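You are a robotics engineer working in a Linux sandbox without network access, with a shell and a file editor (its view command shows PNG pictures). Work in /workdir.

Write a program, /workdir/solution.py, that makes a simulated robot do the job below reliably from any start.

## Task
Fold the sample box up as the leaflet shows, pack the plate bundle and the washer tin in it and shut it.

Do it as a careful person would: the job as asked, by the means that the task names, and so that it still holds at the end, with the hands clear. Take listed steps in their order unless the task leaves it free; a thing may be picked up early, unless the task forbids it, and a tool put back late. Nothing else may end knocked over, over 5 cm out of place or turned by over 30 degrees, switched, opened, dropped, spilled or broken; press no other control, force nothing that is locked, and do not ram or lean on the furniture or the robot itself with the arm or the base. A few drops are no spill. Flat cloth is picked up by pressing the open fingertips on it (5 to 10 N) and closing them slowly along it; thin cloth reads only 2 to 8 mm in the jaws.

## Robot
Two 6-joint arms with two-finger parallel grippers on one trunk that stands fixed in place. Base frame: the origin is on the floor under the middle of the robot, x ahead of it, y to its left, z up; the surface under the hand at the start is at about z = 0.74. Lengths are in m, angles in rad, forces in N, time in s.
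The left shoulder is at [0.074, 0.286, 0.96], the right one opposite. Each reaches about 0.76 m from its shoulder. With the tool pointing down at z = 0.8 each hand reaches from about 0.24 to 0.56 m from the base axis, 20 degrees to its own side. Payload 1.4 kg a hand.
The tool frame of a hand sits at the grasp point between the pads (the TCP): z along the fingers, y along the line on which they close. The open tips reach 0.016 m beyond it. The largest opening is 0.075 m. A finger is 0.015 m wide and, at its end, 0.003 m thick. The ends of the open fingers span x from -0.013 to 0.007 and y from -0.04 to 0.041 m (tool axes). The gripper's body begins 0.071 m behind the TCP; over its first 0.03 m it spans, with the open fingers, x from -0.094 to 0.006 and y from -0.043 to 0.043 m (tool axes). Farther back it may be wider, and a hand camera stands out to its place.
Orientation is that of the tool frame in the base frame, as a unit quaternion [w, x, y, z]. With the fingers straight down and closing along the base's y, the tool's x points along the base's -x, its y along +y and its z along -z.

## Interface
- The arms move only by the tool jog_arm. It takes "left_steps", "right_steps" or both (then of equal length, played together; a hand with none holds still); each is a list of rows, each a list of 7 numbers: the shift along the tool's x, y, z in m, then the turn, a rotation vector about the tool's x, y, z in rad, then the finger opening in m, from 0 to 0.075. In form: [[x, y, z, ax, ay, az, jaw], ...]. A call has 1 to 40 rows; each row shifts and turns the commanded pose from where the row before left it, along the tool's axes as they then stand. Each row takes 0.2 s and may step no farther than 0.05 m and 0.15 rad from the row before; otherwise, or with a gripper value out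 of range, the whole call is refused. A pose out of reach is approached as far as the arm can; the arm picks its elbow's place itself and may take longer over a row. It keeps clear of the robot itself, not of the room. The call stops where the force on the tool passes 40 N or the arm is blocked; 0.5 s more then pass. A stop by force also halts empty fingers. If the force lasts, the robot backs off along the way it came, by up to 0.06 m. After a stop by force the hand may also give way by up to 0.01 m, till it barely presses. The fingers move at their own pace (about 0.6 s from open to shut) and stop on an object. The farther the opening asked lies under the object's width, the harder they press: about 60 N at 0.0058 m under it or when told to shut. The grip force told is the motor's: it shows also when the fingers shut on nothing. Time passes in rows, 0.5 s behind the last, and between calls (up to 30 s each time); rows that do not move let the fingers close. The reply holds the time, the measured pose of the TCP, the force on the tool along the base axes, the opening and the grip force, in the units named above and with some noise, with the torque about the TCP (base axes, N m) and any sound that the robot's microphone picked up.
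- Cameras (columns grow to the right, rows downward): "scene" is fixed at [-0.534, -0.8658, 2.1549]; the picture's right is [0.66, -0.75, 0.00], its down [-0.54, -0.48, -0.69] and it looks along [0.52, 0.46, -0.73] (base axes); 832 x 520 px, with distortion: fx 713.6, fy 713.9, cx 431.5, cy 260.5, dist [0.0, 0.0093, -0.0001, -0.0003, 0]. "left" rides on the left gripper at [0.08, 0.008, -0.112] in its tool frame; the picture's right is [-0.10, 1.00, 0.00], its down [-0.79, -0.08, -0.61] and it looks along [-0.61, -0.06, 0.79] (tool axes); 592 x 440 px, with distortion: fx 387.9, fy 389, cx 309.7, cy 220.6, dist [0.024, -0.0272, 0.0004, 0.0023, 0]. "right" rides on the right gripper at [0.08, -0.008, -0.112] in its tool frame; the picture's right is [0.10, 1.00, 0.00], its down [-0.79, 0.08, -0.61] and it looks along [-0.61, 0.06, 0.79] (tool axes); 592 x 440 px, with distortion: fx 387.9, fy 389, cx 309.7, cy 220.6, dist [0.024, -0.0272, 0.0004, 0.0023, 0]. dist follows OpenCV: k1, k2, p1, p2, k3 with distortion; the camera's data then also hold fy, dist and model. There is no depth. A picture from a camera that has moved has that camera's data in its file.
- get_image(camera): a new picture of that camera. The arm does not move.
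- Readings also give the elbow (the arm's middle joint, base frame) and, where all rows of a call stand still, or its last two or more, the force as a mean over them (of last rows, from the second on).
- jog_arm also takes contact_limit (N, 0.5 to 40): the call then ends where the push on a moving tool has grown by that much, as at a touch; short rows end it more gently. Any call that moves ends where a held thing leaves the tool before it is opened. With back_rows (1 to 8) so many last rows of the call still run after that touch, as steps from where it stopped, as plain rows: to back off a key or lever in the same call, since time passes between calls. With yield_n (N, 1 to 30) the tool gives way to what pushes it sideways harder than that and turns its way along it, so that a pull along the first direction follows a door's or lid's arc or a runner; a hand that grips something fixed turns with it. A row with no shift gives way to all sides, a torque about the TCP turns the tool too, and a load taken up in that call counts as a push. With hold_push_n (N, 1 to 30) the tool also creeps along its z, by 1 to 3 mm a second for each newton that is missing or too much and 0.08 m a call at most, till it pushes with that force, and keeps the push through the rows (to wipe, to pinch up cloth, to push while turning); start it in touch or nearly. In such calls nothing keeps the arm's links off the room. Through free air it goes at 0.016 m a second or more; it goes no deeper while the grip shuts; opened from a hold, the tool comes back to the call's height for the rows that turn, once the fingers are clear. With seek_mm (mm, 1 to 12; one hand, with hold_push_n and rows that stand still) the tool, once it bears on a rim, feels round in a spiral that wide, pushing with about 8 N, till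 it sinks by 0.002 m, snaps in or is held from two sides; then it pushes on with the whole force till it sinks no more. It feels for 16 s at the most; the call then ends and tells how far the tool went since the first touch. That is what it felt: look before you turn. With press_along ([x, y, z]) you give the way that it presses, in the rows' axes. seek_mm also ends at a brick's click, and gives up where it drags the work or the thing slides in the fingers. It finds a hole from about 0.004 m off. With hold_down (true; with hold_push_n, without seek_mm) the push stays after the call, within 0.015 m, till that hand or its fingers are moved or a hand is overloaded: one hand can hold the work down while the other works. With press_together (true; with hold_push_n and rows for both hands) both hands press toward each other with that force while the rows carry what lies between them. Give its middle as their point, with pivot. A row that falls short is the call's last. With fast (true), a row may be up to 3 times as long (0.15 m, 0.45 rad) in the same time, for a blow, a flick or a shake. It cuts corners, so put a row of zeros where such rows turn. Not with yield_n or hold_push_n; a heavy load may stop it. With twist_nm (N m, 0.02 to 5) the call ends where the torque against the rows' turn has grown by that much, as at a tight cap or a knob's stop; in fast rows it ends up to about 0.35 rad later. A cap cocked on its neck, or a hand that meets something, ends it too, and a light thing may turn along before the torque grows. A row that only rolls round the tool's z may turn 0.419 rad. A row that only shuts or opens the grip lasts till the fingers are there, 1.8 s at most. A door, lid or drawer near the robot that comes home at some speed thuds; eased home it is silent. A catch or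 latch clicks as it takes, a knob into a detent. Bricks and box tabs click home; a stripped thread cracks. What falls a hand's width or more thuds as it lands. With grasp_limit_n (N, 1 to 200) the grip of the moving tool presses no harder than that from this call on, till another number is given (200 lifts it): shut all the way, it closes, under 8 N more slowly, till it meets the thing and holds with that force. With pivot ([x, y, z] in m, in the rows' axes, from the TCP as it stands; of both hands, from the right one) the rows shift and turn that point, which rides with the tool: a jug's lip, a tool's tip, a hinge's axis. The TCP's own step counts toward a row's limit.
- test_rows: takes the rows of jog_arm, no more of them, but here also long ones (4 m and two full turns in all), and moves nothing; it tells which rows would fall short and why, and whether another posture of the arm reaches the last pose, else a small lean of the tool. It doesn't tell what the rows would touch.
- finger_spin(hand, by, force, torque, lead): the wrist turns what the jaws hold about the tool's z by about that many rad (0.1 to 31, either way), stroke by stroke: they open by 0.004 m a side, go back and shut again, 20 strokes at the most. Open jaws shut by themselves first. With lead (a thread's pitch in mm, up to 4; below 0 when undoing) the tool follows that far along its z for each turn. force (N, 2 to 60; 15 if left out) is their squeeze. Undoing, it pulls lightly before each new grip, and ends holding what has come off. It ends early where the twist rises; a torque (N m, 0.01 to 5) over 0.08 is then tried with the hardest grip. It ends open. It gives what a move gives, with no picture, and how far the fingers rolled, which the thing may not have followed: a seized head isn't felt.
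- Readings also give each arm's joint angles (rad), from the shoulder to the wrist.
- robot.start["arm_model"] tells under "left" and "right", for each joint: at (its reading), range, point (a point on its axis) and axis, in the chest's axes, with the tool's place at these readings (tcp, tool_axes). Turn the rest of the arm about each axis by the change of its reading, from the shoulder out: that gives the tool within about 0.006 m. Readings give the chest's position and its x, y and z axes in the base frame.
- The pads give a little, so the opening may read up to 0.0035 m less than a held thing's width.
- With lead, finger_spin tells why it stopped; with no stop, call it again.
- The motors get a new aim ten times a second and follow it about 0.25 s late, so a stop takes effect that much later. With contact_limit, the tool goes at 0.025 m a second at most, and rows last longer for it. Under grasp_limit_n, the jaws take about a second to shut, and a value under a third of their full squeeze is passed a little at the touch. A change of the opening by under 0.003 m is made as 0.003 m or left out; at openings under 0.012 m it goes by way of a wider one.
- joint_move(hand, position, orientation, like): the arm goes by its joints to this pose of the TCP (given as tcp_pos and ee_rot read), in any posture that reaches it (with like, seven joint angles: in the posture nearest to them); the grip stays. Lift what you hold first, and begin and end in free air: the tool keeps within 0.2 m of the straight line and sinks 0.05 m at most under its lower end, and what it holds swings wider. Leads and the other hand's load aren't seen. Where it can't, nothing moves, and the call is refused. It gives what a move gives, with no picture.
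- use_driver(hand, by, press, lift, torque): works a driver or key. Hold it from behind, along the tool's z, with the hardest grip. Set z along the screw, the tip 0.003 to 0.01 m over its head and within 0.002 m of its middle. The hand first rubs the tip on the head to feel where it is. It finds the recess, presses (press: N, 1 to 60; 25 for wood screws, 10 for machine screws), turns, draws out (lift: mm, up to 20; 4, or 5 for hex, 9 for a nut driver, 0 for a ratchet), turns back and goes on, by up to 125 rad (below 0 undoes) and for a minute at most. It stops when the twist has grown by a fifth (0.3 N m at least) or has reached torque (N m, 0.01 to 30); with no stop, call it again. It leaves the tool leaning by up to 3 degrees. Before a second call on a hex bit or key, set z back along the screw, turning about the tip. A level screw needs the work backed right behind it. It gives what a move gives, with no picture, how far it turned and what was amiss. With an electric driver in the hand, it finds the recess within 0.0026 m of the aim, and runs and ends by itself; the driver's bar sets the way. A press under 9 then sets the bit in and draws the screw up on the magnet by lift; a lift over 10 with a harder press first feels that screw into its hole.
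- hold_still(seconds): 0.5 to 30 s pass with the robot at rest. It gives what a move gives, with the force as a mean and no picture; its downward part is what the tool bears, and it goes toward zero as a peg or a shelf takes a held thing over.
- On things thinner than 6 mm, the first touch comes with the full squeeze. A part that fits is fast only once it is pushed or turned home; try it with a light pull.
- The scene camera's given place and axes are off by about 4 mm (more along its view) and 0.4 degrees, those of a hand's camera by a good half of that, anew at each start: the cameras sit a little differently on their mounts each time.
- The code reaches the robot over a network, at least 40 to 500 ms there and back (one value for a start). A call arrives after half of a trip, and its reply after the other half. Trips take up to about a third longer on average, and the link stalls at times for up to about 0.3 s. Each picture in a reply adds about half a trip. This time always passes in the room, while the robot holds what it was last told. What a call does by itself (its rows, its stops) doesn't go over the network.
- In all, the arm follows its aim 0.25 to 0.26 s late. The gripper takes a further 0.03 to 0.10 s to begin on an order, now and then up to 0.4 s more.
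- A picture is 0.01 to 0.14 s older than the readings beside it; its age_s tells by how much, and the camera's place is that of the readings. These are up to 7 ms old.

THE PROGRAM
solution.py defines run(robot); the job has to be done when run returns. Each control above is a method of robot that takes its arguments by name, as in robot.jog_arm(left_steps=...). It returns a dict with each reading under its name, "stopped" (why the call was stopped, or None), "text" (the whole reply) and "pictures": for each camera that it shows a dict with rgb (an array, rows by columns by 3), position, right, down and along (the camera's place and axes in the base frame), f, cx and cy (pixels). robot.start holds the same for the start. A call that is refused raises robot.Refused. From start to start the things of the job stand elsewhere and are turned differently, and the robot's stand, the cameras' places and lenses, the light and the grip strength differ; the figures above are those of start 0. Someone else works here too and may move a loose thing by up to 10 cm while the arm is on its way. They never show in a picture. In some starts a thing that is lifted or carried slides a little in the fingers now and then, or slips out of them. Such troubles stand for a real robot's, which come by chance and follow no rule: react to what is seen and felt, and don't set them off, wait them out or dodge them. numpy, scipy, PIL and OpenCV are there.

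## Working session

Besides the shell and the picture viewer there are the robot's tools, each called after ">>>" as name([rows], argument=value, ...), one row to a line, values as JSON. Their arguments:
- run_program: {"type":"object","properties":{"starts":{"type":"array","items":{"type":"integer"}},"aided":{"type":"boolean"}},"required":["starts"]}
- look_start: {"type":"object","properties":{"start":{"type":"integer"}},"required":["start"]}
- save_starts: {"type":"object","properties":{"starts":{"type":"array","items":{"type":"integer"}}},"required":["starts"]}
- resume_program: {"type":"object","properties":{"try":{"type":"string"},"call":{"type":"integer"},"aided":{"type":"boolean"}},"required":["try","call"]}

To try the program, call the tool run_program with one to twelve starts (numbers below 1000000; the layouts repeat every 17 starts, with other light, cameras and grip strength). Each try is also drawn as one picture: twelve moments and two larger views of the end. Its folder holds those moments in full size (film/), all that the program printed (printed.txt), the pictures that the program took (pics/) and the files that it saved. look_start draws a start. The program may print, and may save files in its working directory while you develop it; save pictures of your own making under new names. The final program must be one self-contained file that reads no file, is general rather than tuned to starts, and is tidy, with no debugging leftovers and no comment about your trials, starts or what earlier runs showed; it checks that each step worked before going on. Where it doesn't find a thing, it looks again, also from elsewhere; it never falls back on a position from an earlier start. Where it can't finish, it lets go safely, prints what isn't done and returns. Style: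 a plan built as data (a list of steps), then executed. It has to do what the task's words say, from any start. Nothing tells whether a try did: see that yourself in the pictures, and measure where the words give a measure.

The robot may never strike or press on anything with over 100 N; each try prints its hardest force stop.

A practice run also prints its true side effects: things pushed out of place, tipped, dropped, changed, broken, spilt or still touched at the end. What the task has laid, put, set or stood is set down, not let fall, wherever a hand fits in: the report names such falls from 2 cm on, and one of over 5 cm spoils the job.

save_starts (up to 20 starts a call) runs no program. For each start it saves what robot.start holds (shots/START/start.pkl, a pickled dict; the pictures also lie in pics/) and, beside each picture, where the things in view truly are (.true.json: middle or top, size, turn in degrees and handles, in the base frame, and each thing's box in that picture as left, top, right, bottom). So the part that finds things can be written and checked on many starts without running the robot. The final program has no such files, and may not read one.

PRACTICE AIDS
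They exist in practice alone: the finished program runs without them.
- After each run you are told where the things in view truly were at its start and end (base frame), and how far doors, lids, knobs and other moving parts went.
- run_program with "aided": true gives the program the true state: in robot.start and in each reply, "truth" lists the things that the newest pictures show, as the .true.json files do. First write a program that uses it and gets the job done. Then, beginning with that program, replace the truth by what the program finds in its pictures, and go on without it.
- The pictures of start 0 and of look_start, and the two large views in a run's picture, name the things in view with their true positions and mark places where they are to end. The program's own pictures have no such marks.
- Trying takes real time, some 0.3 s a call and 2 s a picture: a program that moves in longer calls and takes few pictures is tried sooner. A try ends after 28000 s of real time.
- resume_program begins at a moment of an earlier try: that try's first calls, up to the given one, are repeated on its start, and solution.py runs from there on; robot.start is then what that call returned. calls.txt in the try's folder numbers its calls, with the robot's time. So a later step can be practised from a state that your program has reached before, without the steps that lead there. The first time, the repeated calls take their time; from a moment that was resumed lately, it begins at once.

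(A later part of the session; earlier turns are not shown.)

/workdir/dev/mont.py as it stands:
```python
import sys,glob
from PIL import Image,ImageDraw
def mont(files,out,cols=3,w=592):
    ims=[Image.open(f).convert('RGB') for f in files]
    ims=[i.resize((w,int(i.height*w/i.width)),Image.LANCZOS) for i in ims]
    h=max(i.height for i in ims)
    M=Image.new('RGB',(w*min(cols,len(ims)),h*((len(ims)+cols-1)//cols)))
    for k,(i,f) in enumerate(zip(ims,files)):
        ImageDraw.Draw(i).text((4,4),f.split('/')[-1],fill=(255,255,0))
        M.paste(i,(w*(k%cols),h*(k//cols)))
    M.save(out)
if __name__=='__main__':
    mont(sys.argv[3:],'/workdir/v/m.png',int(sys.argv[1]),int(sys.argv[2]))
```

>>> run_program(starts=[212,213,214,215,216,217,218,219,220,221,222,223])

```text
start 212: the program ran to its end; ended at 1191 s after 385 calls; force stops 0; side effects: none; picture: runs/125_start212/film.png
truly, at the start (base frame, m): sample box middle [0.358, 0.105, 0.741], turned 162.0 degrees; plate bundle middle [0.372, -0.386, 0.748], turned 29.0 degrees; sample box inside top [0.358, 0.103, 0.743], turned 162.0 degrees; washer tin middle [0.518, -0.299, 0.748], turned -108.0 degrees; sample box right back ear middle [0.216, 0.038, 0.741], turned to 0.0 degrees (shut 90.0, open 0.0); sample box back wall middle [0.324, 0.001, 0.741], turned to -0.0 degrees (shut 90.0, open 0.0); sample box right side middle [0.249, 0.14, 0.741], turned to -0.0 degrees (shut 90.0, open 0.0); sample box left lid wing middle [0.389, -0.133, 0.741], turned to 0.0 degrees (shut 90.0, open 0.0); sample box lid flap middle [0.262, -0.193, 0.741], turned to 0.0 degrees (shut 90.0, open 0.0); sample box right lid wing middle [0.193, -0.069, 0.741], turned to 0.0 degrees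 (shut 90.0, open 0.0); sample box lid middle [0.292, -0.098, 0.741], turned to -0.0 degrees (shut 90.0, open 0.0); sample box left back ear middle [0.433, -0.033, 0.741], turned to 0.0 degrees (shut 90.0, open 0.0); sample box right front ear middle [0.283, 0.242, 0.741], turned to -0.0 degrees (shut 90.0, open 0.0); sample box left side middle [0.467, 0.069, 0.741], turned to -0.0 degrees (shut 90.0, open 0.0); sample box front wall middle [0.392, 0.209, 0.741], turned to -0.0 degrees (shut 90.0, open 0.0); sample box wall top middle [0.401, 0.238, 0.741], turned to -0.0 degrees (shut 90.0, open 0.0)
truly, at the end (base frame, m): folded work shirt middle [0.44, 0.496, 0.769], turned -89.0 degrees; sample box wall top middle [0.406, 0.148, 0.797], turned to 89.7 degrees (shut 90.0, open 0.0); sample box front wall middle [0.406, 0.152, 0.769], turned to 89.5 degrees (shut 90.0, open 0.0); sample box lid flap middle [0.406, 0.14, 0.767], turned to 85.2 degrees (shut 90.0, open 0.0)
truly, parts that move: sample box right back ear turns from 90 (shut) to 0 (open) degrees: 0 at the start, -15.8 to 158.8 on the way, 89.5 at the end; sample box back wall turns from 90 (shut) to 0 (open) degrees: -0 at the start, -3.2 to 90.4 on the way, 87.9 at the end; sample box right side turns from 90 (shut) to 0 (open) degrees: -0 at the start, -0.1 to 142.1 on the way, 89.8 at the end; sample box left lid wing turns from 90 (shut) to 0 (open) degrees: 0 at the start, -0.1 to 172 on the way, 102.4 at the end; sample box lid flap turns from 90 (shut) to 0 (open) degrees: 0 at the start, 0 to 118.1 on the way, 85.2 at the end; sample box right lid wing turns from 90 (shut) to 0 (open) degrees: 0 at the start, 0 to 172 on the way, 102.2 at the end; sample box lid turns from 90 (shut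) to 0 (open) degrees: -0 at the start, -1.4 to 94.6 on the way, 94.6 at the end; sample box left back ear turns from 90 (shut) to 0 (open) degrees: 0 at the start, -11.1 to 150.7 on the way, 89.6 at the end
The box is folded, packed and shut.

start 213: the program ran to its end; ended at 1229 s after 399 calls; force stops 0; side effects: none; picture: runs/125_start213/film.png
truly, at the start (base frame, m): sample box middle [0.492, 0.219, 0.741], turned 170.0 degrees; plate bundle middle [0.501, -0.188, 0.748], turned -80.0 degrees; sample box inside top [0.492, 0.218, 0.743], turned 170.0 degrees; washer tin middle [0.625, -0.223, 0.748], turned -94.0 degrees; sample box right side middle [0.38, 0.238, 0.741], turned to -0.0 degrees (shut 90.0, open 0.0); sample box right back ear middle [0.362, 0.132, 0.741], turned to 0.0 degrees (shut 90.0, open 0.0); sample box right front ear middle [0.398, 0.344, 0.741], turned to -0.0 degrees (shut 90.0, open 0.0); ear defenders middle [0.15, -0.75, 1.001], turned 170.0 degrees; sample box back wall middle [0.474, 0.112, 0.741], turned to -0.0 degrees (shut 90.0, open 0.0); sample box right lid wing middle [0.355, 0.023, 0.741], turned to 0.0 degrees (shut 90.0, open 0.0); sample box front wall middle [0.51, 0.327, 0.741], turned to -0.0 degrees (shut 90.0, open 0.0); sample box lid middle [0.457, 0.009, 0.741], turned to 0.0 degrees (shut 90.0, open 0.0); sample box wall top middle [0.516, 0.358, 0.741], turned to -0.0 degrees (shut 90.0, open 0.0); sample box inner wall middle [0.521, 0.388, 0.741], turned to 0.0 degrees (shut 90.0, open 0.0); sample box left side middle [0.605, 0.2, 0.741], turned to -0.0 degrees (shut 90.0, open 0.0); sample box left back ear middle [0.587, 0.094, 0.741], turned to 0.0 degrees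 (shut 90.0, open 0.0)
truly, at the end (base frame, m): ear defenders middle [0.15, -0.75, 1.001], turned 170.0 degrees; folded work shirt middle [0.539, 0.646, 0.769], turned -89.0 degrees; folded work shirt middle [0.556, 0.651, 0.749], turned -91.0 degrees; sample box wall top middle [0.436, 0.169, 0.797], turned to 87.0 degrees (shut 90.0, open 0.0); sample box front wall middle [0.436, 0.173, 0.769], turned to 89.5 degrees (shut 90.0, open 0.0); sample box inner wall middle [0.436, 0.166, 0.77], turned to 92.2 degrees (shut 90.0, open 0.0); safety goggles middle [-0.05, -0.65, 0.997], turned -170.0 degrees; top tool cabinet drawer middle [-0.05, -0.617, 0.872], slid to 0.0 (shut 0.0, open 0.375)
truly, parts that move: sample box right side turns from 90 (shut) to 0 (open) degrees: -0 at the start, -0.2 to 140.4 on the way, 89.7 at the end; sample box right back ear turns from 90 (shut) to 0 (open) degrees: 0 at the start, -8.8 to 156.5 on the way, 90 at the end; sample box right front ear turns from 90 (shut) to 0 (open) degrees: -0 at the start, -8.6 to 156.1 on the way, 89.6 at the end; sample box back wall turns from 90 (shut) to 0 (open) degrees: -0 at the start, -2.8 to 90.4 on the way, 88.1 at the end; sample box right lid wing turns from 90 (shut) to 0 (open) degrees: 0 at the start, 0 to 172 on the way, 102.1 at the end; sample box front wall turns from 90 (shut) to 0 (open) degrees: -0 at the start, -0.1 to 90.5 on the way, 89.5 at the end; sample box lid turns from 90 (shut) to 0 (open) degrees: 0 at the start, -1.3 to 94.4 on the way, 94.4 at the end; sample box wall top turns from 90 (shut) to 0 (open) degrees: -0 at the start, -0 to 96.6 on the way, 87 at the end
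The box is folded, packed and shut.

start 214: the program ran to its end; ended at 1129 s after 375 calls; force stops 0; side effects: none; picture: runs/125_start214/film.png
truly, at the start (base frame, m): sample box middle [0.502, 0.142, 0.741], turned 145.0 degrees; plate bundle middle [0.371, -0.331, 0.748], turned 156.0 degrees; sample box inside top [0.501, 0.141, 0.743], turned 145.0 degrees; washer tin middle [0.507, -0.264, 0.748], turned -81.0 degrees; folded work shirt middle [0.49, 0.546, 0.769], turned -89.0 degrees; sample box right front ear middle [0.471, 0.296, 0.741], turned to -0.0 degrees (shut 90.0, open 0.0); folded work shirt middle [0.507, 0.551, 0.749], turned -91.0 degrees; sample box right side middle [0.408, 0.208, 0.741], turned to -0.0 degrees (shut 90.0, open 0.0); sample box right back ear middle [0.346, 0.12, 0.741], turned to 0.0 degrees (shut 90.0, open 0.0); sample box front wall middle [0.565, 0.232, 0.741], turned to -0.0 degrees (shut 90.0, open 0.0); sample box wall top middle [0.583, 0.257, 0.741], turned to -0.0 degrees (shut 90.0, open 0.0); top tool cabinet drawer middle [-0.1, -0.717, 0.872], slid to 0.0 (shut 0.0, open 0.375); sample box inner wall middle [0.6, 0.282, 0.741], turned to -0.0 degrees (shut 90.0, open 0.0); safety goggles middle [-0.1, -0.75, 0.997], turned -170.0 degrees
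truly, at the end (base frame, m): sample box middle [0.398, 0.095, 0.741], turned -180.0 degrees; folded work shirt middle [0.49, 0.546, 0.769], turned -89.0 degrees; sample box wall top middle [0.398, 0.174, 0.797], turned to 89.9 degrees (shut 90.0, open 0.0); sample box front wall middle [0.398, 0.177, 0.769], turned to 89.5 degrees (shut 90.0, open 0.0); sample box lid flap middle [0.398, 0.165, 0.767], turned to 85.3 degrees (shut 90.0, open 0.0)
truly, parts that move: sample box right front ear turns from 90 (shut) to 0 (open) degrees: -0 at the start, -12 to 153 on the way, 89.6 at the end; sample box right side turns from 90 (shut) to 0 (open) degrees: -0 at the start, -0.1 to 140.5 on the way, 90.1 at the end; sample box right back ear turns from 90 (shut) to 0 (open) degrees: 0 at the start, -12 to 153.7 on the way, 89.5 at the end; sample box front wall turns from 90 (shut) to 0 (open) degrees: -0 at the start, -0.1 to 90.5 on the way, 89.5 at the end; sample box wall top turns from 90 (shut) to 0 (open) degrees: -0 at the start, -0 to 96.4 on the way, 89.9 at the end; top tool cabinet drawer slides from 0 (shut) to 375 (open) mm: 0 at the start, 0 to 0 on the way, 0 at the end; sample box inner wall turns from 90 (shut) to 0 (open) degrees: -0 at the start, -0 to 108.7 on the way, 89.3 at the end; sample box right lid wing turns from 90 (shut) to 0 (open) degrees: 0 at the start, 0 to 172 on the way, 102.2 at the end
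pack the plate bundle: the fingers missed the plate bundle
The box is folded, packed and shut.

start 215: the program ran to its end; ended at 1083 s after 360 calls; force stops 0; side effects: none; picture: runs/125_start215/film.png
truly, at the start (base frame, m): sample box middle [0.434, 0.087, 0.741], turned -180.0 degrees; plate bundle middle [0.375, -0.301, 0.748], turned -54.0 degrees; sample box inside top [0.434, 0.085, 0.743], turned -180.0 degrees; washer tin middle [0.567, -0.323, 0.748], turned -119.0 degrees; folded work shirt middle [0.49, 0.546, 0.769], turned -89.0 degrees; folded work shirt middle [0.507, 0.551, 0.749], turned -91.0 degrees; sample box inner wall middle [0.434, 0.257, 0.741], turned to -0.0 degrees (shut 90.0, open 0.0); sample box wall top middle [0.434, 0.227, 0.741], turned to -0.0 degrees (shut 90.0, open 0.0); sample box right front ear middle [0.32, 0.194, 0.741], turned to -0.0 degrees (shut 90.0, open 0.0); sample box front wall middle [0.434, 0.196, 0.741], turned to -0.0 degrees (shut 90.0, open 0.0); sample box left front ear middle [0.548, 0.195, 0.741], turned to -0.0 degrees (shut 90.0, open 0.0); top tool cabinet drawer middle [-0.1, -0.717, 0.872], slid to 0.0 (shut 0.0, open 0.375); sample box lid flap middle [0.435, -0.226, 0.741], turned to 0.0 degrees (shut 90.0, open 0.0); sample box right side middle [0.32, 0.087, 0.741], turned to -0.0 degrees (shut 90.0, open 0.0); second tool cabinet drawer middle [-0.1, -0.717, 0.779], slid to 0.0 (shut 0.0, open 0.375)
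truly, at the end (base frame, m): sample box middle [0.393, 0.093, 0.741], turned 179.0 degrees; folded work shirt middle [0.49, 0.546, 0.769], turned -89.0 degrees; folded work shirt middle [0.507, 0.551, 0.749], turned -91.0 degrees; sample box wall top middle [0.394, 0.172, 0.796], turned to 90.5 degrees (shut 90.0, open 0.0); sample box front wall middle [0.394, 0.175, 0.769], turned to 89.5 degrees (shut 90.0, open 0.0); sample box inner wall middle [0.394, 0.168, 0.769], turned to 88.8 degrees (shut 90.0, open 0.0)
truly, parts that move: sample box inner wall turns from 90 (shut) to 0 (open) degrees: -0 at the start, -0 to 108.4 on the way, 88.8 at the end; sample box wall top turns from 90 (shut) to 0 (open) degrees: -0 at the start, -0 to 96.4 on the way, 90.5 at the end; sample box right front ear turns from 90 (shut) to 0 (open) degrees: -0 at the start, -12.7 to 157.2 on the way, 89.6 at the end; sample box front wall turns from 90 (shut) to 0 (open) degrees: -0 at the start, -0.1 to 90.5 on the way, 89.5 at the end; sample box left front ear turns from 90 (shut) to 0 (open) degrees: -0 at the start, -14 to 157 on the way, 89.6 at the end; top tool cabinet drawer slides from 0 (shut) to 375 (open) mm: 0 at the start, 0 to 0 on the way, 0 at the end; sample box lid flap turns from 90 (shut) to 0 (open) degrees: 0 at the start, 0 to 116 on the way, 85.2 at the end; sample box right side turns from 90 (shut) to 0 (open) degrees: -0 at the start, -0 to 140.8 on the way, 89.8 at the end
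pack the plate bundle: the fingers missed the plate bundle
pack the plate bundle: an arm was stopped: stopped in row 7 (right hand): the held thing left the tool; the commanded pose is now the measured one
The box is folded, packed and shut.

start 216: the program ran to its end; ended at 1051 s after 353 calls; force stops 0; side effects: none; picture: runs/125_start216/film.png
truly, at the start (base frame, m): sample box middle [0.48, 0.096, 0.741], turned 176.0 degrees; plate bundle middle [0.396, -0.318, 0.748], turned -71.0 degrees; sample box inside top [0.48, 0.095, 0.743], turned 176.0 degrees; washer tin middle [0.573, -0.367, 0.748], turned -72.0 degrees; folded work shirt middle [0.49, 0.496, 0.769], turned -89.0 degrees; folded work shirt middle [0.507, 0.501, 0.749], turned -91.0 degrees; sample box right front ear middle [0.373, 0.211, 0.741], turned to -0.0 degrees (shut 90.0, open 0.0); sample box inner wall middle [0.491, 0.267, 0.741], turned to -0.0 degrees (shut 90.0, open 0.0); sample box wall top middle [0.489, 0.236, 0.741], turned to -0.0 degrees (shut 90.0, open 0.0); sample box front wall middle [0.487, 0.205, 0.741], turned to -0.0 degrees (shut 90.0, open 0.0); sample box right side middle [0.366, 0.103, 0.741], turned to -0.0 degrees (shut 90.0, open 0.0); top tool cabinet drawer middle [-0.1, -0.767, 0.872], slid to 0.0 (shut 0.0, open 0.375); sample box left front ear middle [0.6, 0.197, 0.741], turned to -0.0 degrees (shut 90.0, open 0.0)
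truly, at the end (base frame, m): folded work shirt middle [0.49, 0.496, 0.769], turned -89.0 degrees; folded work shirt middle [0.507, 0.501, 0.749], turned -91.0 degrees; sample box wall top middle [0.42, 0.164, 0.797], turned to 88.8 degrees (shut 90.0, open 0.0); sample box front wall middle [0.42, 0.167, 0.769], turned to 89.5 degrees (shut 90.0, open 0.0); sample box inner wall middle [0.42, 0.16, 0.77], turned to 90.4 degrees (shut 90.0, open 0.0)
truly, parts that move: sample box right front ear turns from 90 (shut) to 0 (open) degrees: -0 at the start, -8.6 to 157.7 on the way, 89.6 at the end; sample box inner wall turns from 90 (shut) to 0 (open) degrees: -0 at the start, -0 to 109.2 on the way, 90.4 at the end; sample box wall top turns from 90 (shut) to 0 (open) degrees: -0 at the start, -0.1 to 96.2 on the way, 88.8 at the end; sample box front wall turns from 90 (shut) to 0 (open) degrees: -0 at the start, -0.1 to 90.5 on the way, 89.5 at the end; sample box right side turns from 90 (shut) to 0 (open) degrees: -0 at the start, -0.1 to 140.4 on the way, 89.9 at the end; top tool cabinet drawer slides from 0 (shut) to 375 (open) mm: 0 at the start, 0 to 0 on the way, 0 at the end; sample box left front ear turns from 90 (shut) to 0 (open) degrees: -0 at the start, -17.9 to 156.7 on the way, 89.6 at the end; sample box right back ear turns from 90 (shut) to 0 (open) degrees: 0 at the start, -8.8 to 159.5 on the way, 89.5 at the end
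The box is folded, packed and shut.

start 217: the program ran to its end; ended at 1334 s after 394 calls; force stops 0; side effects: none; picture: runs/125_start217/film.png
truly, at the start (base frame, m): sample box middle [0.513, 0.202, 0.741], turned 162.0 degrees; plate bundle middle [0.499, -0.233, 0.748], turned 55.0 degrees; sample box inside top [0.512, 0.2, 0.743], turned 162.0 degrees; washer tin middle [0.631, -0.16, 0.748], turned -94.0 degrees; sample box right back ear middle [0.371, 0.134, 0.741], turned to 0.0 degrees (shut 90.0, open 0.0); sample box right side middle [0.404, 0.237, 0.741], turned to -0.0 degrees (shut 90.0, open 0.0); sample box right lid wing middle [0.348, 0.027, 0.741], turned to 0.0 degrees (shut 90.0, open 0.0); sample box back wall middle [0.479, 0.098, 0.741], turned to -0.0 degrees (shut 90.0, open 0.0); sample box lid middle [0.447, -0.001, 0.741], turned to 0.0 degrees (shut 90.0, open 0.0); sample box right front ear middle [0.437, 0.339, 0.741], turned to -0.0 degrees (shut 90.0, open 0.0); sample box lid flap middle [0.417, -0.096, 0.741], turned to 0.0 degrees (shut 90.0, open 0.0); sample box front wall middle [0.546, 0.306, 0.741], turned to -0.0 degrees (shut 90.0, open 0.0); sample box left back ear middle [0.588, 0.064, 0.741], turned to 0.0 degrees (shut 90.0, open 0.0); sample box left lid wing middle [0.545, -0.036, 0.741], turned to 0.0 degrees (shut 90.0, open 0.0); sample box wall top middle [0.556, 0.335, 0.741], turned to -0.0 degrees (shut 90.0, open 0.0); sample box left side middle [0.621, 0.167, 0.741], turned to -0.0 degrees (shut 90.0, open 0.0)
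truly, at the end (base frame, m): sample box middle [0.429, 0.11, 0.741], turned 180.0 degrees; folded work shirt middle [0.539, 0.646, 0.769], turned -89.0 degrees; folded work shirt middle [0.556, 0.651, 0.749], turned -91.0 degrees; sample box wall top middle [0.43, 0.188, 0.797], turned to 88.8 degrees (shut 90.0, open 0.0); sample box right front ear middle [0.373, 0.189, 0.769], turned to 89.6 degrees (shut 90.0, open 0.0); sample box front wall middle [0.43, 0.192, 0.769], turned to 89.5 degrees (shut 90.0, open 0.0); sample box inner wall middle [0.43, 0.184, 0.77], turned to 90.5 degrees (shut 90.0, open 0.0); top tool cabinet drawer middle [-0.05, -0.617, 0.872], slid to 0.0 (shut 0.0, open 0.375); sample box right side middle [0.343, 0.111, 0.769], turned to 90.0 degrees (shut 90.0, open 0.0); sample box right lid wing middle [0.352, 0.106, 0.772], turned to 102.3 degrees (shut 90.0, open 0.0); sample box lid middle [0.429, 0.103, 0.793], turned to 94.5 degrees (shut 90.0, open 0.0)
truly, parts that move: sample box right back ear turns from 90 (shut) to 0 (open) degrees: 0 at the start, -10 to 160.3 on the way, 89.5 at the end; sample box right side turns from 90 (shut) to 0 (open) degrees: -0 at the start, -0.2 to 139.6 on the way, 90 at the end; sample box right lid wing turns from 90 (shut) to 0 (open) degrees: 0 at the start, -0.2 to 172 on the way, 102.3 at the end; sample box back wall turns from 90 (shut) to 0 (open) degrees: -0 at the start, -3.3 to 90.4 on the way, 88 at the end; sample box lid turns from 90 (shut) to 0 (open) degrees: 0 at the start, -1.3 to 94.5 on the way, 94.5 at the end; sample box right front ear turns from 90 (shut) to 0 (open) degrees: -0 at the start, -10 to 156.1 on the way, 89.6 at the end; sample box lid flap turns from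 90 (shut) to 0 (open) degrees: 0 at the start, 0 to 117.5 on the way, 85.3 at the end; sample box front wall turns from 90 (shut) to 0 (open) degrees: -0 at the start, -0.1 to 90.4 on the way, 89.5 at the end
pack the plate bundle: the fingers missed the plate bundle
The box is folded, packed and shut.

start 218: the program ran to its end; ended at 1162 s after 375 calls; force stops 0; side effects: none; picture: runs/125_start218/film.png
truly, at the start (base frame, m): sample box middle [0.487, 0.222, 0.741], turned 161.0 degrees; plate bundle middle [0.425, -0.236, 0.748], turned 11.0 degrees; sample box inside top [0.487, 0.221, 0.743], turned 161.0 degrees; washer tin middle [0.516, -0.222, 0.748], turned -92.0 degrees; sample box right front ear middle [0.414, 0.361, 0.741], turned to -0.0 degrees (shut 90.0, open 0.0); folded work shirt middle [0.49, 0.596, 0.769], turned -89.0 degrees; sample box right side middle [0.379, 0.259, 0.741], turned to -0.0 degrees (shut 90.0, open 0.0); folded work shirt middle [0.507, 0.601, 0.749], turned -91.0 degrees; sample box inner wall middle [0.542, 0.384, 0.741], turned to -0.0 degrees (shut 90.0, open 0.0); sample box wall top middle [0.532, 0.355, 0.741], turned to -0.0 degrees (shut 90.0, open 0.0); sample box front wall middle [0.522, 0.326, 0.741], turned to -0.0 degrees (shut 90.0, open 0.0); sample box right back ear middle [0.345, 0.157, 0.741], turned to 0.0 degrees (shut 90.0, open 0.0)
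truly, at the end (base frame, m): folded work shirt middle [0.49, 0.596, 0.769], turned -89.0 degrees
truly, parts that move: sample box right front ear turns from 90 (shut) to 0 (open) degrees: -0 at the start, -12.4 to 155.4 on the way, 89.6 at the end; sample box right side turns from 90 (shut) to 0 (open) degrees: -0 at the start, -0 to 140.7 on the way, 89.7 at the end; sample box inner wall turns from 90 (shut) to 0 (open) degrees: -0 at the start, -0 to 109.1 on the way, 89.5 at the end; sample box wall top turns from 90 (shut) to 0 (open) degrees: -0 at the start, -0 to 96.7 on the way, 89.8 at the end; sample box front wall turns from 90 (shut) to 0 (open) degrees: -0 at the start, -0.1 to 90.5 on the way, 89.5 at the end; sample box right back ear turns from 90 (shut) to 0 (open) degrees: 0 at the start, -1.5 to 153.4 on the way, 89.5 at the end; sample box right lid wing turns from 90 (shut) to 0 (open) degrees: 0 at the start, 0 to 167.2 on the way, 99.1 at the end; sample box back wall turns from 90 (shut) to 0 (open) degrees: -0 at the start, -2.6 to 90.4 on the way, 87.9 at the end
The box is folded, packed and shut.

start 219: the program ran to its end; ended at 1644 s after 535 calls; force stops 1, the hardest at 40 N; side effects: none; picture: runs/125_start219/film.png
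truly, at the start (base frame, m): sample box middle [0.326, 0.072, 0.741], turned -3.0 degrees; sample box inside top [0.326, 0.074, 0.743], turned -3.0 degrees; washer tin middle [0.406, -0.211, 0.748], turned -77.0 degrees; sample box back wall middle [0.332, 0.181, 0.741], turned to -0.0 degrees (shut 90.0, open 0.0); sample box left side middle [0.212, 0.079, 0.741], turned to -0.0 degrees (shut 90.0, open 0.0); sample box left back ear middle [0.218, 0.186, 0.741], turned to 0.0 degrees (shut 90.0, open 0.0); sample box right side middle [0.44, 0.065, 0.741], turned to -0.0 degrees (shut 90.0, open 0.0); sample box front wall middle [0.32, -0.037, 0.741], turned to -0.0 degrees (shut 90.0, open 0.0); sample box right back ear middle [0.446, 0.173, 0.741], turned to 0.0 degrees (shut 90.0, open 0.0); sample box inner wall middle [0.316, -0.098, 0.741], turned to 0.0 degrees (shut 90.0, open 0.0); sample box wall top middle [0.318, -0.068, 0.741], turned to -0.0 degrees (shut 90.0, open 0.0); sample box lid middle [0.338, 0.285, 0.741], turned to 0.0 degrees (shut 90.0, open 0.0); sample box right front ear middle [0.433, -0.042, 0.741], turned to -0.0 degrees (shut 90.0, open 0.0); sample box left lid wing middle [0.235, 0.294, 0.741], turned to 0.0 degrees (shut 90.0, open 0.0); folding leaflet middle [0.588, 0.147, 0.873], turned -96.0 degrees; sample box right lid wing middle [0.442, 0.282, 0.741], turned to 0.0 degrees (shut 90.0, open 0.0)
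truly, at the end (base frame, m): folded work shirt middle [0.34, 0.646, 0.769], turned -89.0 degrees; folded work shirt middle [0.357, 0.651, 0.749], turned -91.0 degrees; sample box wall top middle [0.379, -0.12, 0.797], turned to 86.9 degrees (shut 90.0, open 0.0); sample box front wall middle [0.379, -0.124, 0.769], turned to 89.5 degrees (shut 90.0, open 0.0); ear defenders middle [-0.05, -0.75, 1.001], turned 170.0 degrees; sample box inner wall middle [0.379, -0.116, 0.77], turned to 92.4 degrees (shut 90.0, open 0.0)
truly, parts that move: sample box back wall turns from 90 (shut) to 0 (open) degrees: -0 at the start, -2.6 to 90.4 on the way, 87.9 at the end; sample box left side turns from 90 (shut) to 0 (open) degrees: -0 at the start, -0 to 142.9 on the way, 89.7 at the end; sample box left back ear turns from 90 (shut) to 0 (open) degrees: 0 at the start, -18.3 to 157.4 on the way, 89.7 at the end; sample box right side turns from 90 (shut) to 0 (open) degrees: -0 at the start, -0 to 145.8 on the way, 90.7 at the end; sample box front wall turns from 90 (shut) to 0 (open) degrees: -0 at the start, -0.1 to 90.5 on the way, 89.5 at the end; sample box right back ear turns from 90 (shut) to 0 (open) degrees: 0 at the start, -21.8 to 154.9 on the way, 90 at the end; sample box inner wall turns from 90 (shut) to 0 (open) degrees: 0 at the start, 0 to 109.2 on the way, 92.4 at the end; sample box wall top turns from 90 (shut) to 0 (open) degrees: -0 at the start, -0 to 96.1 on the way, 86.9 at the end
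find the blank: a hand finds no free way
turn the far front ear in: an arm was stopped: stopped in row 11 (right hand): the force on the tool passed its limit at 40 N (the readings are from after the stop); the commanded pose is now the measured one
The box is folded, packed and shut.

start 220: the program ran to its end; ended at 1172 s after 366 calls; force stops 0; side effects: none; picture: runs/125_start220/film.png
truly, at the start (base frame, m): sample box middle [0.391, 0.214, 0.741], turned 158.0 degrees; plate bundle middle [0.325, -0.231, 0.748], turned 177.0 degrees; sample box inside top [0.391, 0.213, 0.743], turned 158.0 degrees; washer tin middle [0.478, -0.208, 0.748], turned -114.0 degrees; sample box right back ear middle [0.245, 0.157, 0.741], turned to 0.0 degrees (shut 90.0, open 0.0); sample box back wall middle [0.351, 0.113, 0.741], turned to -0.0 degrees (shut 90.0, open 0.0); sample box right side middle [0.285, 0.257, 0.741], turned to -0.0 degrees (shut 90.0, open 0.0); sample box right lid wing middle [0.215, 0.052, 0.741], turned to 0.0 degrees (shut 90.0, open 0.0); sample box lid middle [0.312, 0.016, 0.741], turned to -0.0 degrees (shut 90.0, open 0.0); sample box left back ear middle [0.457, 0.072, 0.741], turned to 0.0 degrees (shut 90.0, open 0.0); sample box left side middle [0.497, 0.171, 0.741], turned to -0.0 degrees (shut 90.0, open 0.0); sample box right front ear middle [0.326, 0.356, 0.741], turned to -0.0 degrees (shut 90.0, open 0.0); sample box front wall middle [0.432, 0.315, 0.741], turned to -0.0 degrees (shut 90.0, open 0.0); sample box left lid wing middle [0.406, -0.025, 0.741], turned to 0.0 degrees (shut 90.0, open 0.0); sample box lid flap middle [0.275, -0.076, 0.741], turned to 0.0 degrees (shut 90.0, open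 0.0); sample box wall top middle [0.444, 0.344, 0.741], turned to -0.0 degrees (shut 90.0, open 0.0)
truly, at the end (base frame, m): folded work shirt middle [0.439, 0.596, 0.769], turned -89.0 degrees; folded work shirt middle [0.456, 0.601, 0.749], turned -91.0 degrees; sample box wall top middle [0.395, 0.181, 0.797], turned to 90.3 degrees (shut 90.0, open 0.0); sample box front wall middle [0.395, 0.185, 0.769], turned to 89.5 degrees (shut 90.0, open 0.0); sample box inner wall middle [0.395, 0.177, 0.769], turned to 88.9 degrees (shut 90.0, open 0.0)
truly, parts that move: sample box right back ear turns from 90 (shut) to 0 (open) degrees: 0 at the start, -7.2 to 153.5 on the way, 89.5 at the end; sample box back wall turns from 90 (shut) to 0 (open) degrees: -0 at the start, -3 to 90.4 on the way, 87.9 at the end; sample box right side turns from 90 (shut) to 0 (open) degrees: -0 at the start, -0 to 139.6 on the way, 90 at the end; sample box right lid wing turns from 90 (shut) to 0 (open) degrees: 0 at the start, 0 to 172 on the way, 102.4 at the end; sample box lid turns from 90 (shut) to 0 (open) degrees: -0 at the start, -1.1 to 94.5 on the way, 94.5 at the end; sample box left back ear turns from 90 (shut) to 0 (open) degrees: 0 at the start, -10.6 to 150.6 on the way, 89.6 at the end; sample box left side turns from 90 (shut) to 0 (open) degrees: -0 at the start, -0 to 141.3 on the way, 89.7 at the end; sample box right front ear turns from 90 (shut) to 0 (open) degrees: -0 at the start, -7 to 155.2 on the way, 89.6 at the end
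The box is folded, packed and shut.

start 221: the program ran to its end; ended at 759 s after 276 calls; force stops 0; side effects: none; picture: runs/125_start221/film.png
truly, at the start (base frame, m): sample box middle [0.324, 0.105, 0.741], turned -174.0 degrees; plate bundle middle [0.347, -0.306, 0.748], turned -33.0 degrees; sample box inside top [0.325, 0.103, 0.743], turned -174.0 degrees; washer tin middle [0.473, -0.294, 0.748], turned -116.0 degrees; sample box right back ear middle [0.223, -0.015, 0.741], turned to 0.0 degrees (shut 90.0, open 0.0); sample box right side middle [0.211, 0.092, 0.741], turned to -0.0 degrees (shut 90.0, open 0.0); sample box back wall middle [0.337, -0.003, 0.741], turned to -0.0 degrees (shut 90.0, open 0.0); sample box right lid wing middle [0.246, -0.122, 0.741], turned to 0.0 degrees (shut 90.0, open 0.0); sample box lid middle [0.348, -0.107, 0.741], turned to 0.0 degrees (shut 90.0, open 0.0); sample box right front ear middle [0.199, 0.199, 0.741], turned to -0.0 degrees (shut 90.0, open 0.0); sample box front wall middle [0.312, 0.214, 0.741], turned to -0.0 degrees (shut 90.0, open 0.0); sample box left back ear middle [0.45, 0.011, 0.741], turned to 0.0 degrees (shut 90.0, open 0.0); sample box left side middle [0.438, 0.118, 0.741], turned to -0.0 degrees (shut 90.0, open 0.0); sample box wall top middle [0.309, 0.244, 0.741], turned to -0.0 degrees (shut 90.0, open 0.0); sample box left lid wing middle [0.451, -0.099, 0.741], turned to 0.0 degrees (shut 90.0, open 0.0); sample box inner wall middle [0.305, 0.275, 0.741], turned to 0.0 degrees (shut 90.0, open 0.0)
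truly, at the end (base frame, m): sample box middle [0.382, 0.127, 0.742], turned -175.0 degrees; plate bundle middle [0.347, -0.306, 0.748], turned -33.0 degrees; sample box inside top [0.382, 0.125, 0.743], turned -175.0 degrees; washer tin middle [0.473, -0.294, 0.748], turned -116.0 degrees; folded work shirt middle [0.39, 0.546, 0.769], turned -89.0 degrees; folded work shirt middle [0.407, 0.551, 0.749], turned -91.0 degrees; sample box inner wall middle [0.37, 0.253, 0.793], turned to 75.5 degrees (shut 90.0, open 0.0); sample box wall top middle [0.369, 0.261, 0.766], turned to 14.1 degrees (shut 90.0, open 0.0); sample box front wall middle [0.372, 0.233, 0.753], turned to 23.6 degrees (shut 90.0, open 0.0); sample box right front ear middle [0.314, 0.2, 0.772], turned to 87.3 degrees (shut 90.0, open 0.0); sample box left front ear middle [0.434, 0.212, 0.772], turned to 86.1 degrees (shut 90.0, open 0.0); sample box lid flap middle [0.412, -0.185, 0.742], turned to 0.4 degrees (shut 90.0, open 0.0); sample box right side middle [0.293, 0.118, 0.769], turned to 83.6 degrees (shut 90.0, open 0.0)
truly, parts that move: sample box right back ear turns from 90 (shut) to 0 (open) degrees: 0 at the start, -14.8 to 158 on the way, 88.4 at the end; sample box right side turns from 90 (shut) to 0 (open) degrees: -0 at the start, -0 to 141.8 on the way, 83.6 at the end; sample box back wall turns from 90 (shut) to 0 (open) degrees: -0 at the start, -2 to 14.4 on the way, -0 at the end; sample box right lid wing turns from 90 (shut) to 0 (open) degrees: 0 at the start, 0 to 26.1 on the way, 12 at the end; sample box lid turns from 90 (shut) to 0 (open) degrees: 0 at the start, -0.8 to 8.5 on the way, 0 at the end; sample box right front ear turns from 90 (shut) to 0 (open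) degrees: -0 at the start, -14.8 to 159.9 on the way, 87.3 at the end; sample box front wall turns from 90 (shut) to 0 (open) degrees: -0 at the start, -0.2 to 90.5 on the way, 23.6 at the end; sample box left back ear turns from 90 (shut) to 0 (open) degrees: 0 at the start, -12.4 to 151.9 on the way, 84.7 at the end
roll the front wall over: the hands find no room for it
roll the front wall over: the wall has slipped off the finger
roll the front wall over: the wall has slipped off the finger
Not done: roll the front wall over; press its tabs home; see that the far back ear is in; see that the near back ear is in; crack the far wing; crack the near wing; crack the flap; fold the back wall up; fold the far wing in; fold the near wing in; fold the flap in; see that the far wing is in; see that the near wing is in; set the tray down; pack the plate bundle; pack the washer tin; shut the lid

start 222: the program ran to its end; ended at 1216 s after 396 calls; force stops 0; side effects: none; picture: runs/125_start222/film.png
truly, at the start (base frame, m): sample box middle [0.411, 0.174, 0.741], turned 177.0 degrees; plate bundle middle [0.301, -0.339, 0.748], turned 134.0 degrees; sample box inside top [0.411, 0.172, 0.743], turned 177.0 degrees; washer tin middle [0.417, -0.276, 0.748], turned -96.0 degrees; sample box right back ear middle [0.292, 0.072, 0.741], turned to 0.0 degrees (shut 90.0, open 0.0); sample box right side middle [0.297, 0.179, 0.741], turned to -0.0 degrees (shut 90.0, open 0.0); sample box back wall middle [0.406, 0.065, 0.741], turned to -0.0 degrees (shut 90.0, open 0.0); sample box right lid wing middle [0.298, -0.038, 0.741], turned to 0.0 degrees (shut 90.0, open 0.0); sample box lid middle [0.401, -0.039, 0.741], turned to 0.0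 degrees (shut 90.0, open 0.0); sample box right front ear middle [0.302, 0.287, 0.741], turned to -0.0 degrees (shut 90.0, open 0.0); sample box front wall middle [0.416, 0.283, 0.741], turned to -0.0 degrees (shut 90.0, open 0.0); sample box left back ear middle [0.52, 0.062, 0.741], turned to 0.0 degrees (shut 90.0, open 0.0); sample box lid flap middle [0.396, -0.138, 0.741], turned to 0.0 degrees (shut 90.0, open 0.0); sample box left side middle [0.525, 0.169, 0.741], turned to -0.0 degrees (shut 90.0, open 0.0); sample box wall top middle [0.417, 0.314, 0.741], turned to -0.0 degrees (shut 90.0, open 0.0); sample box left lid wing middle [0.504, -0.047, 0.741], turned to 0.0 degrees (shut 90.0, open 0.0)
truly, at the end (base frame, m): folded work shirt middle [0.39, 0.546, 0.769], turned -89.0 degrees; sample box wall top middle [0.413, 0.171, 0.797], turned to 88.8 degrees (shut 90.0, open 0.0); sample box front wall middle [0.413, 0.174, 0.769], turned to 89.5 degrees (shut 90.0, open 0.0)
truly, parts that move: sample box right back ear turns from 90 (shut) to 0 (open) degrees: 0 at the start, -6.8 to 155 on the way, 89.5 at the end; sample box right side turns from 90 (shut) to 0 (open) degrees: -0 at the start, -0.1 to 138.1 on the way, 89.9 at the end; sample box back wall turns from 90 (shut) to 0 (open) degrees: -0 at the start, -3.8 to 90.4 on the way, 87.9 at the end; sample box right lid wing turns from 90 (shut) to 0 (open) degrees: 0 at the start, 0 to 172 on the way, 102.3 at the end; sample box lid turns from 90 (shut) to 0 (open) degrees: 0 at the start, -1.3 to 94.5 on the way, 94.5 at the end; sample box right front ear turns from 90 (shut) to 0 (open) degrees: -0 at the start, -6.8 to 154 on the way, 89.6 at the end; sample box front wall turns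 from 90 (shut) to 0 (open) degrees: -0 at the start, -0.1 to 90.5 on the way, 89.5 at the end; sample box left back ear turns from 90 (shut) to 0 (open) degrees: 0 at the start, -9.6 to 151.8 on the way, 89.6 at the end
fold the far wing in: the hands find no room for it
fold the far wing in: the hands find no room for it
fold the far wing in: the hands find no room for it
fold the far wing in: the hands find no room for it
pack the washer tin: the fingers missed the washer tin
The box is folded, packed and shut.

start 223: the program ran to its end; ended at 1133 s after 399 calls; force stops 0; side effects: none; picture: runs/125_start223/film.png
truly, at the start (base frame, m): sample box middle [0.455, 0.213, 0.741], turned -158.0 degrees; plate bundle middle [0.398, -0.156, 0.748], turned -54.0 degrees; sample box inside top [0.456, 0.211, 0.743], turned -158.0 degrees; washer tin middle [0.525, -0.202, 0.748], turned -101.0 degrees; sample box right front ear middle [0.31, 0.271, 0.741], turned to -0.0 degrees (shut 90.0, open 0.0); sample box right side middle [0.349, 0.171, 0.741], turned to -0.0 degrees (shut 90.0, open 0.0); sample box front wall middle [0.415, 0.315, 0.741], turned to -0.0 degrees (shut 90.0, open 0.0); sample box wall top middle [0.404, 0.343, 0.741], turned to -0.0 degrees (shut 90.0, open 0.0); sample box inner wall middle [0.392, 0.372, 0.741], turned to -0.0 degrees (shut 90.0, open 0.0); sample box right back ear middle [0.389, 0.071, 0.741], turned to 0.0 degrees (shut 90.0, open 0.0); sample box back wall middle [0.495, 0.111, 0.741], turned to -0.0 degrees (shut 90.0, open 0.0); sample box left front ear middle [0.522, 0.355, 0.741], turned to -0.0 degrees (shut 90.0, open 0.0); sample box left side middle [0.561, 0.255, 0.741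], turned to -0.0 degrees (shut 90.0, open 0.0); sample box right lid wing middle [0.439, -0.026, 0.741], turned to 0.0 degrees (shut 90.0, open 0.0); sample box left back ear middle [0.601, 0.155, 0.741], turned to 0.0 degrees (shut 90.0, open 0.0); sample box lid middle [0.534, 0.015, 0.741], turned to 0.0 degrees (shut 90.0, open 0.0)
truly, at the end (base frame, m): sample box middle [0.394, 0.096, 0.741], turned -180.0 degrees; folded work shirt middle [0.49, 0.646, 0.769], turned -89.0 degrees; folded work shirt middle [0.507, 0.651, 0.749], turned -91.0 degrees; sample box wall top middle [0.394, 0.175, 0.797], turned to 89.9 degrees (shut 90.0, open 0.0); sample box inner wall middle [0.394, 0.171, 0.769], turned to 89.4 degrees (shut 90.0, open 0.0); sample box left front ear middle [0.451, 0.175, 0.769], turned to 89.6 degrees (shut 90.0, open 0.0)
truly, parts that move: sample box right front ear turns from 90 (shut) to 0 (open) degrees: -0 at the start, -5.1 to 151.8 on the way, 89.6 at the end; sample box right side turns from 90 (shut) to 0 (open) degrees: -0 at the start, -0 to 138.2 on the way, 90 at the end; sample box front wall turns from 90 (shut) to 0 (open) degrees: -0 at the start, -0.8 to 90.5 on the way, 89.5 at the end; sample box wall top turns from 90 (shut) to 0 (open) degrees: -0 at the start, -0 to 96.4 on the way, 89.9 at the end; sample box inner wall turns from 90 (shut) to 0 (open) degrees: -0 at the start, -0 to 109.8 on the way, 89.4 at the end; sample box right back ear turns from 90 (shut) to 0 (open) degrees: 0 at the start, -5.3 to 158.3 on the way, 89.5 at the end; sample box back wall turns from 90 (shut) to 0 (open) degrees: -0 at the start, -3.4 to 90.4 on the way, 87.9 at the end; sample box left front ear turns from 90 (shut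) to 0 (open) degrees: -0 at the start, -12.8 to 153.5 on the way, 89.6 at the end
The box is folded, packed and shut.
```

```bash
cd /workdir; cp solution.py dev/final_125.py; P=runs/125_start221/pics; ls $P | grep png | tr '\n' ' ' | cut -c900-; awk '{printf "%s:%s:%s ", $1,$2,substr($4,1,5)}' runs/125_start221/calls.txt | cut -c2200-
```

```text
ht.png 221_left.png 222_right.png 226_left.png 227_right.png 230_left.png 231_right.png 235_left.png 236_right.png 239_left.png 240_right.png 244_left.png 245_right.png 247_left.png 248_right.png 263_left.png 264_right.png 266_left.png 267_right.png 270_left.png 271_right.png 274_left.png 275_right.png 277_left.png 278_right.png 281_left.png 282_right.png 284_left.png 285_right.png 289_left.png 290_right.png 292_left.png 293_right.png 303_left.png 304_right.png 306_left.png 307_right.png 320_left.png 321_right.png 
36.8:get_i 149:444.4:jog_a 150:448.5:jog_a 151:448.7:get_i 152:449.1:get_i 153:453.3:jog_a 154:458.5:jog_a 155:466.2:hold_ 156:469.9:jog_a 157:472.8:jog_a 158:477.8:jog_a 159:478.0:get_i 160:478.3:get_i 161:482.8:jog_a 162:483.0:get_i 163:483.4:get_i 164:487.8:jog_a 165:490.7:jog_a 166:498.5:jog_a 167:501.4:jog_a 168:504.1:jog_a 169:508.0:jog_a 170:511.8:jog_a 171:514.1:jog_a 172:515.9:jog_a 173:517.8:jog_a 174:518.7:joint 175:519.6:joint 176:521.0:jog_a 177:522.0:jog_a 178:525.0:jog_a 179:528.1:jog_a 180:530.9:jog_a 181:531.0:get_i 182:531.4:get_i 183:542.8:joint 184:543.7:joint 185:545.5:jog_a 186:545.6:get_i 187:546.0:get_i 188:556.4:jog_a 189:556.6:get_i 190:557.0:get_i 191:564.1:jog_a 192:568.5:jog_a 193:570.5:jog_a 194:570.7:get_i 195:571.0:get_i 196:577.5:jog_a 197:581.8:jog_a 198:582.0:get_i 199:582.4:get_i 200:589.6:jog_a 201:592.9:jog_a 202:593.1:get_i 203:593.4:get_i 204:597.4:jog_a 205:597.6:get_i 206:598.0:get_i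 207:602.3:jog_a 208:607.7:jog_a 209:610.6:jog_a 210:613.1:jog_a 211:617.4:jog_a 212:620.4:jog_a 213:622.9:jog_a 214:624.8:jog_a 215:627.7:jog_a 216:629.6:jog_a 217:632.9:jog_a 218:635.8:jog_a 219:638.6:jog_a 220:638.8:get_i 221:639.1:get_i 222:645.9:jog_a 223:646.1:get_i 224:646.4:get_i 225:656.2:jog_a 226:656.4:get_i 227:656.8:get_i 228:663.9:jog_a 229:666.2:jog_a 230:666.4:get_i 231:666.7:get_i 232:670.6:jog_a 233:670.8:get_i 234:671.2:get_i 235:678.3:jog_a 236:681.1:jog_a 237:681.3:get_i 238:681.6:get_i 239:686.5:jog_a 240:686.7:get_i 241:687.1:get_i 242:693.2:jog_a 243:695.9:jog_a 244:696.2:get_i 245:696.5:get_i 246:699.7:jog_a 247:699.9:get_i 248:700.3:get_i 249:704.4:jog_a 250:710.3:jog_a 251:711.2:joint 252:712.2:joint 253:713.5:jog_a 254:715.2:jog_a 255:716.5:jog_a 256:717.8:jog_a 257:721.4:jog_a 258:721.6:get_i 259:721.9:get_i 260:727.3:jog_a 261:727.5:get_i 262:727.9:get_i 263:732.1:jog_a 264:738.0:jog_a 265:738.9:joint 266:739.9:joint 267:741.2:jog_a 268:742.5:jog_a 269:744.2:jog_a 270:745.7:jog_a 271:747.0:jog_a 272:748.5:jog_a 273:752.0:jog_a 274:752.2:get_i 275:752.6:get_i 276:758.6:jog_a 
```

View /workdir/runs/125_start221/film.png

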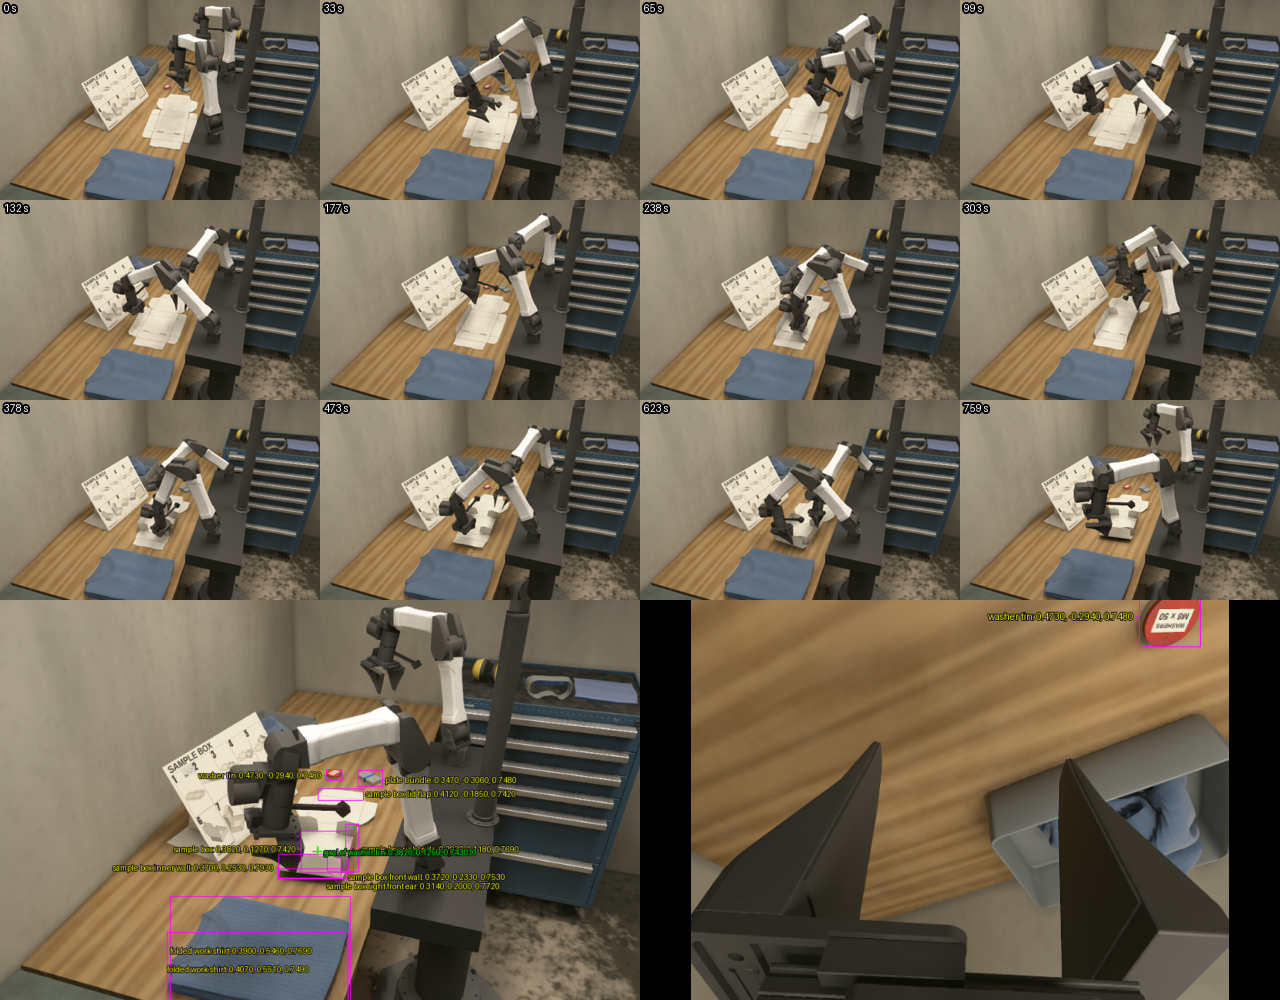

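```bash
cd /workdir; P=runs/125_start221/pics; L=($(ls $P/*.png | tail -40)); echo ${L[@]} | sed 's#runs/125_start221/pics/##g'; python3 dev/mont.py 4 480 ${L[0]} ${L[1]} ${L[4]} ${L[5]} ${L[6]} ${L[7]} ${L[8]} ${L[9]} ${L[14]} ${L[15]} ${L[18]} ${L[19]} ${L[20]} ${L[21]} ${L[34]} ${L[35]}
```

```text
200_left.png 201_right.png 221_left.png 222_right.png 226_left.png 227_right.png 230_left.png 231_right.png 235_left.png 236_right.png 239_left.png 240_right.png 244_left.png 245_right.png 247_left.png 248_right.png 263_left.png 264_right.png 266_left.png 267_right.png 270_left.png 271_right.png 274_left.png 275_right.png 277_left.png 278_right.png 281_left.png 282_right.png 284_left.png 285_right.png 289_left.png 290_right.png 292_left.png 293_right.png 303_left.png 304_right.png 306_left.png 307_right.png 320_left.png 321_right.png
```

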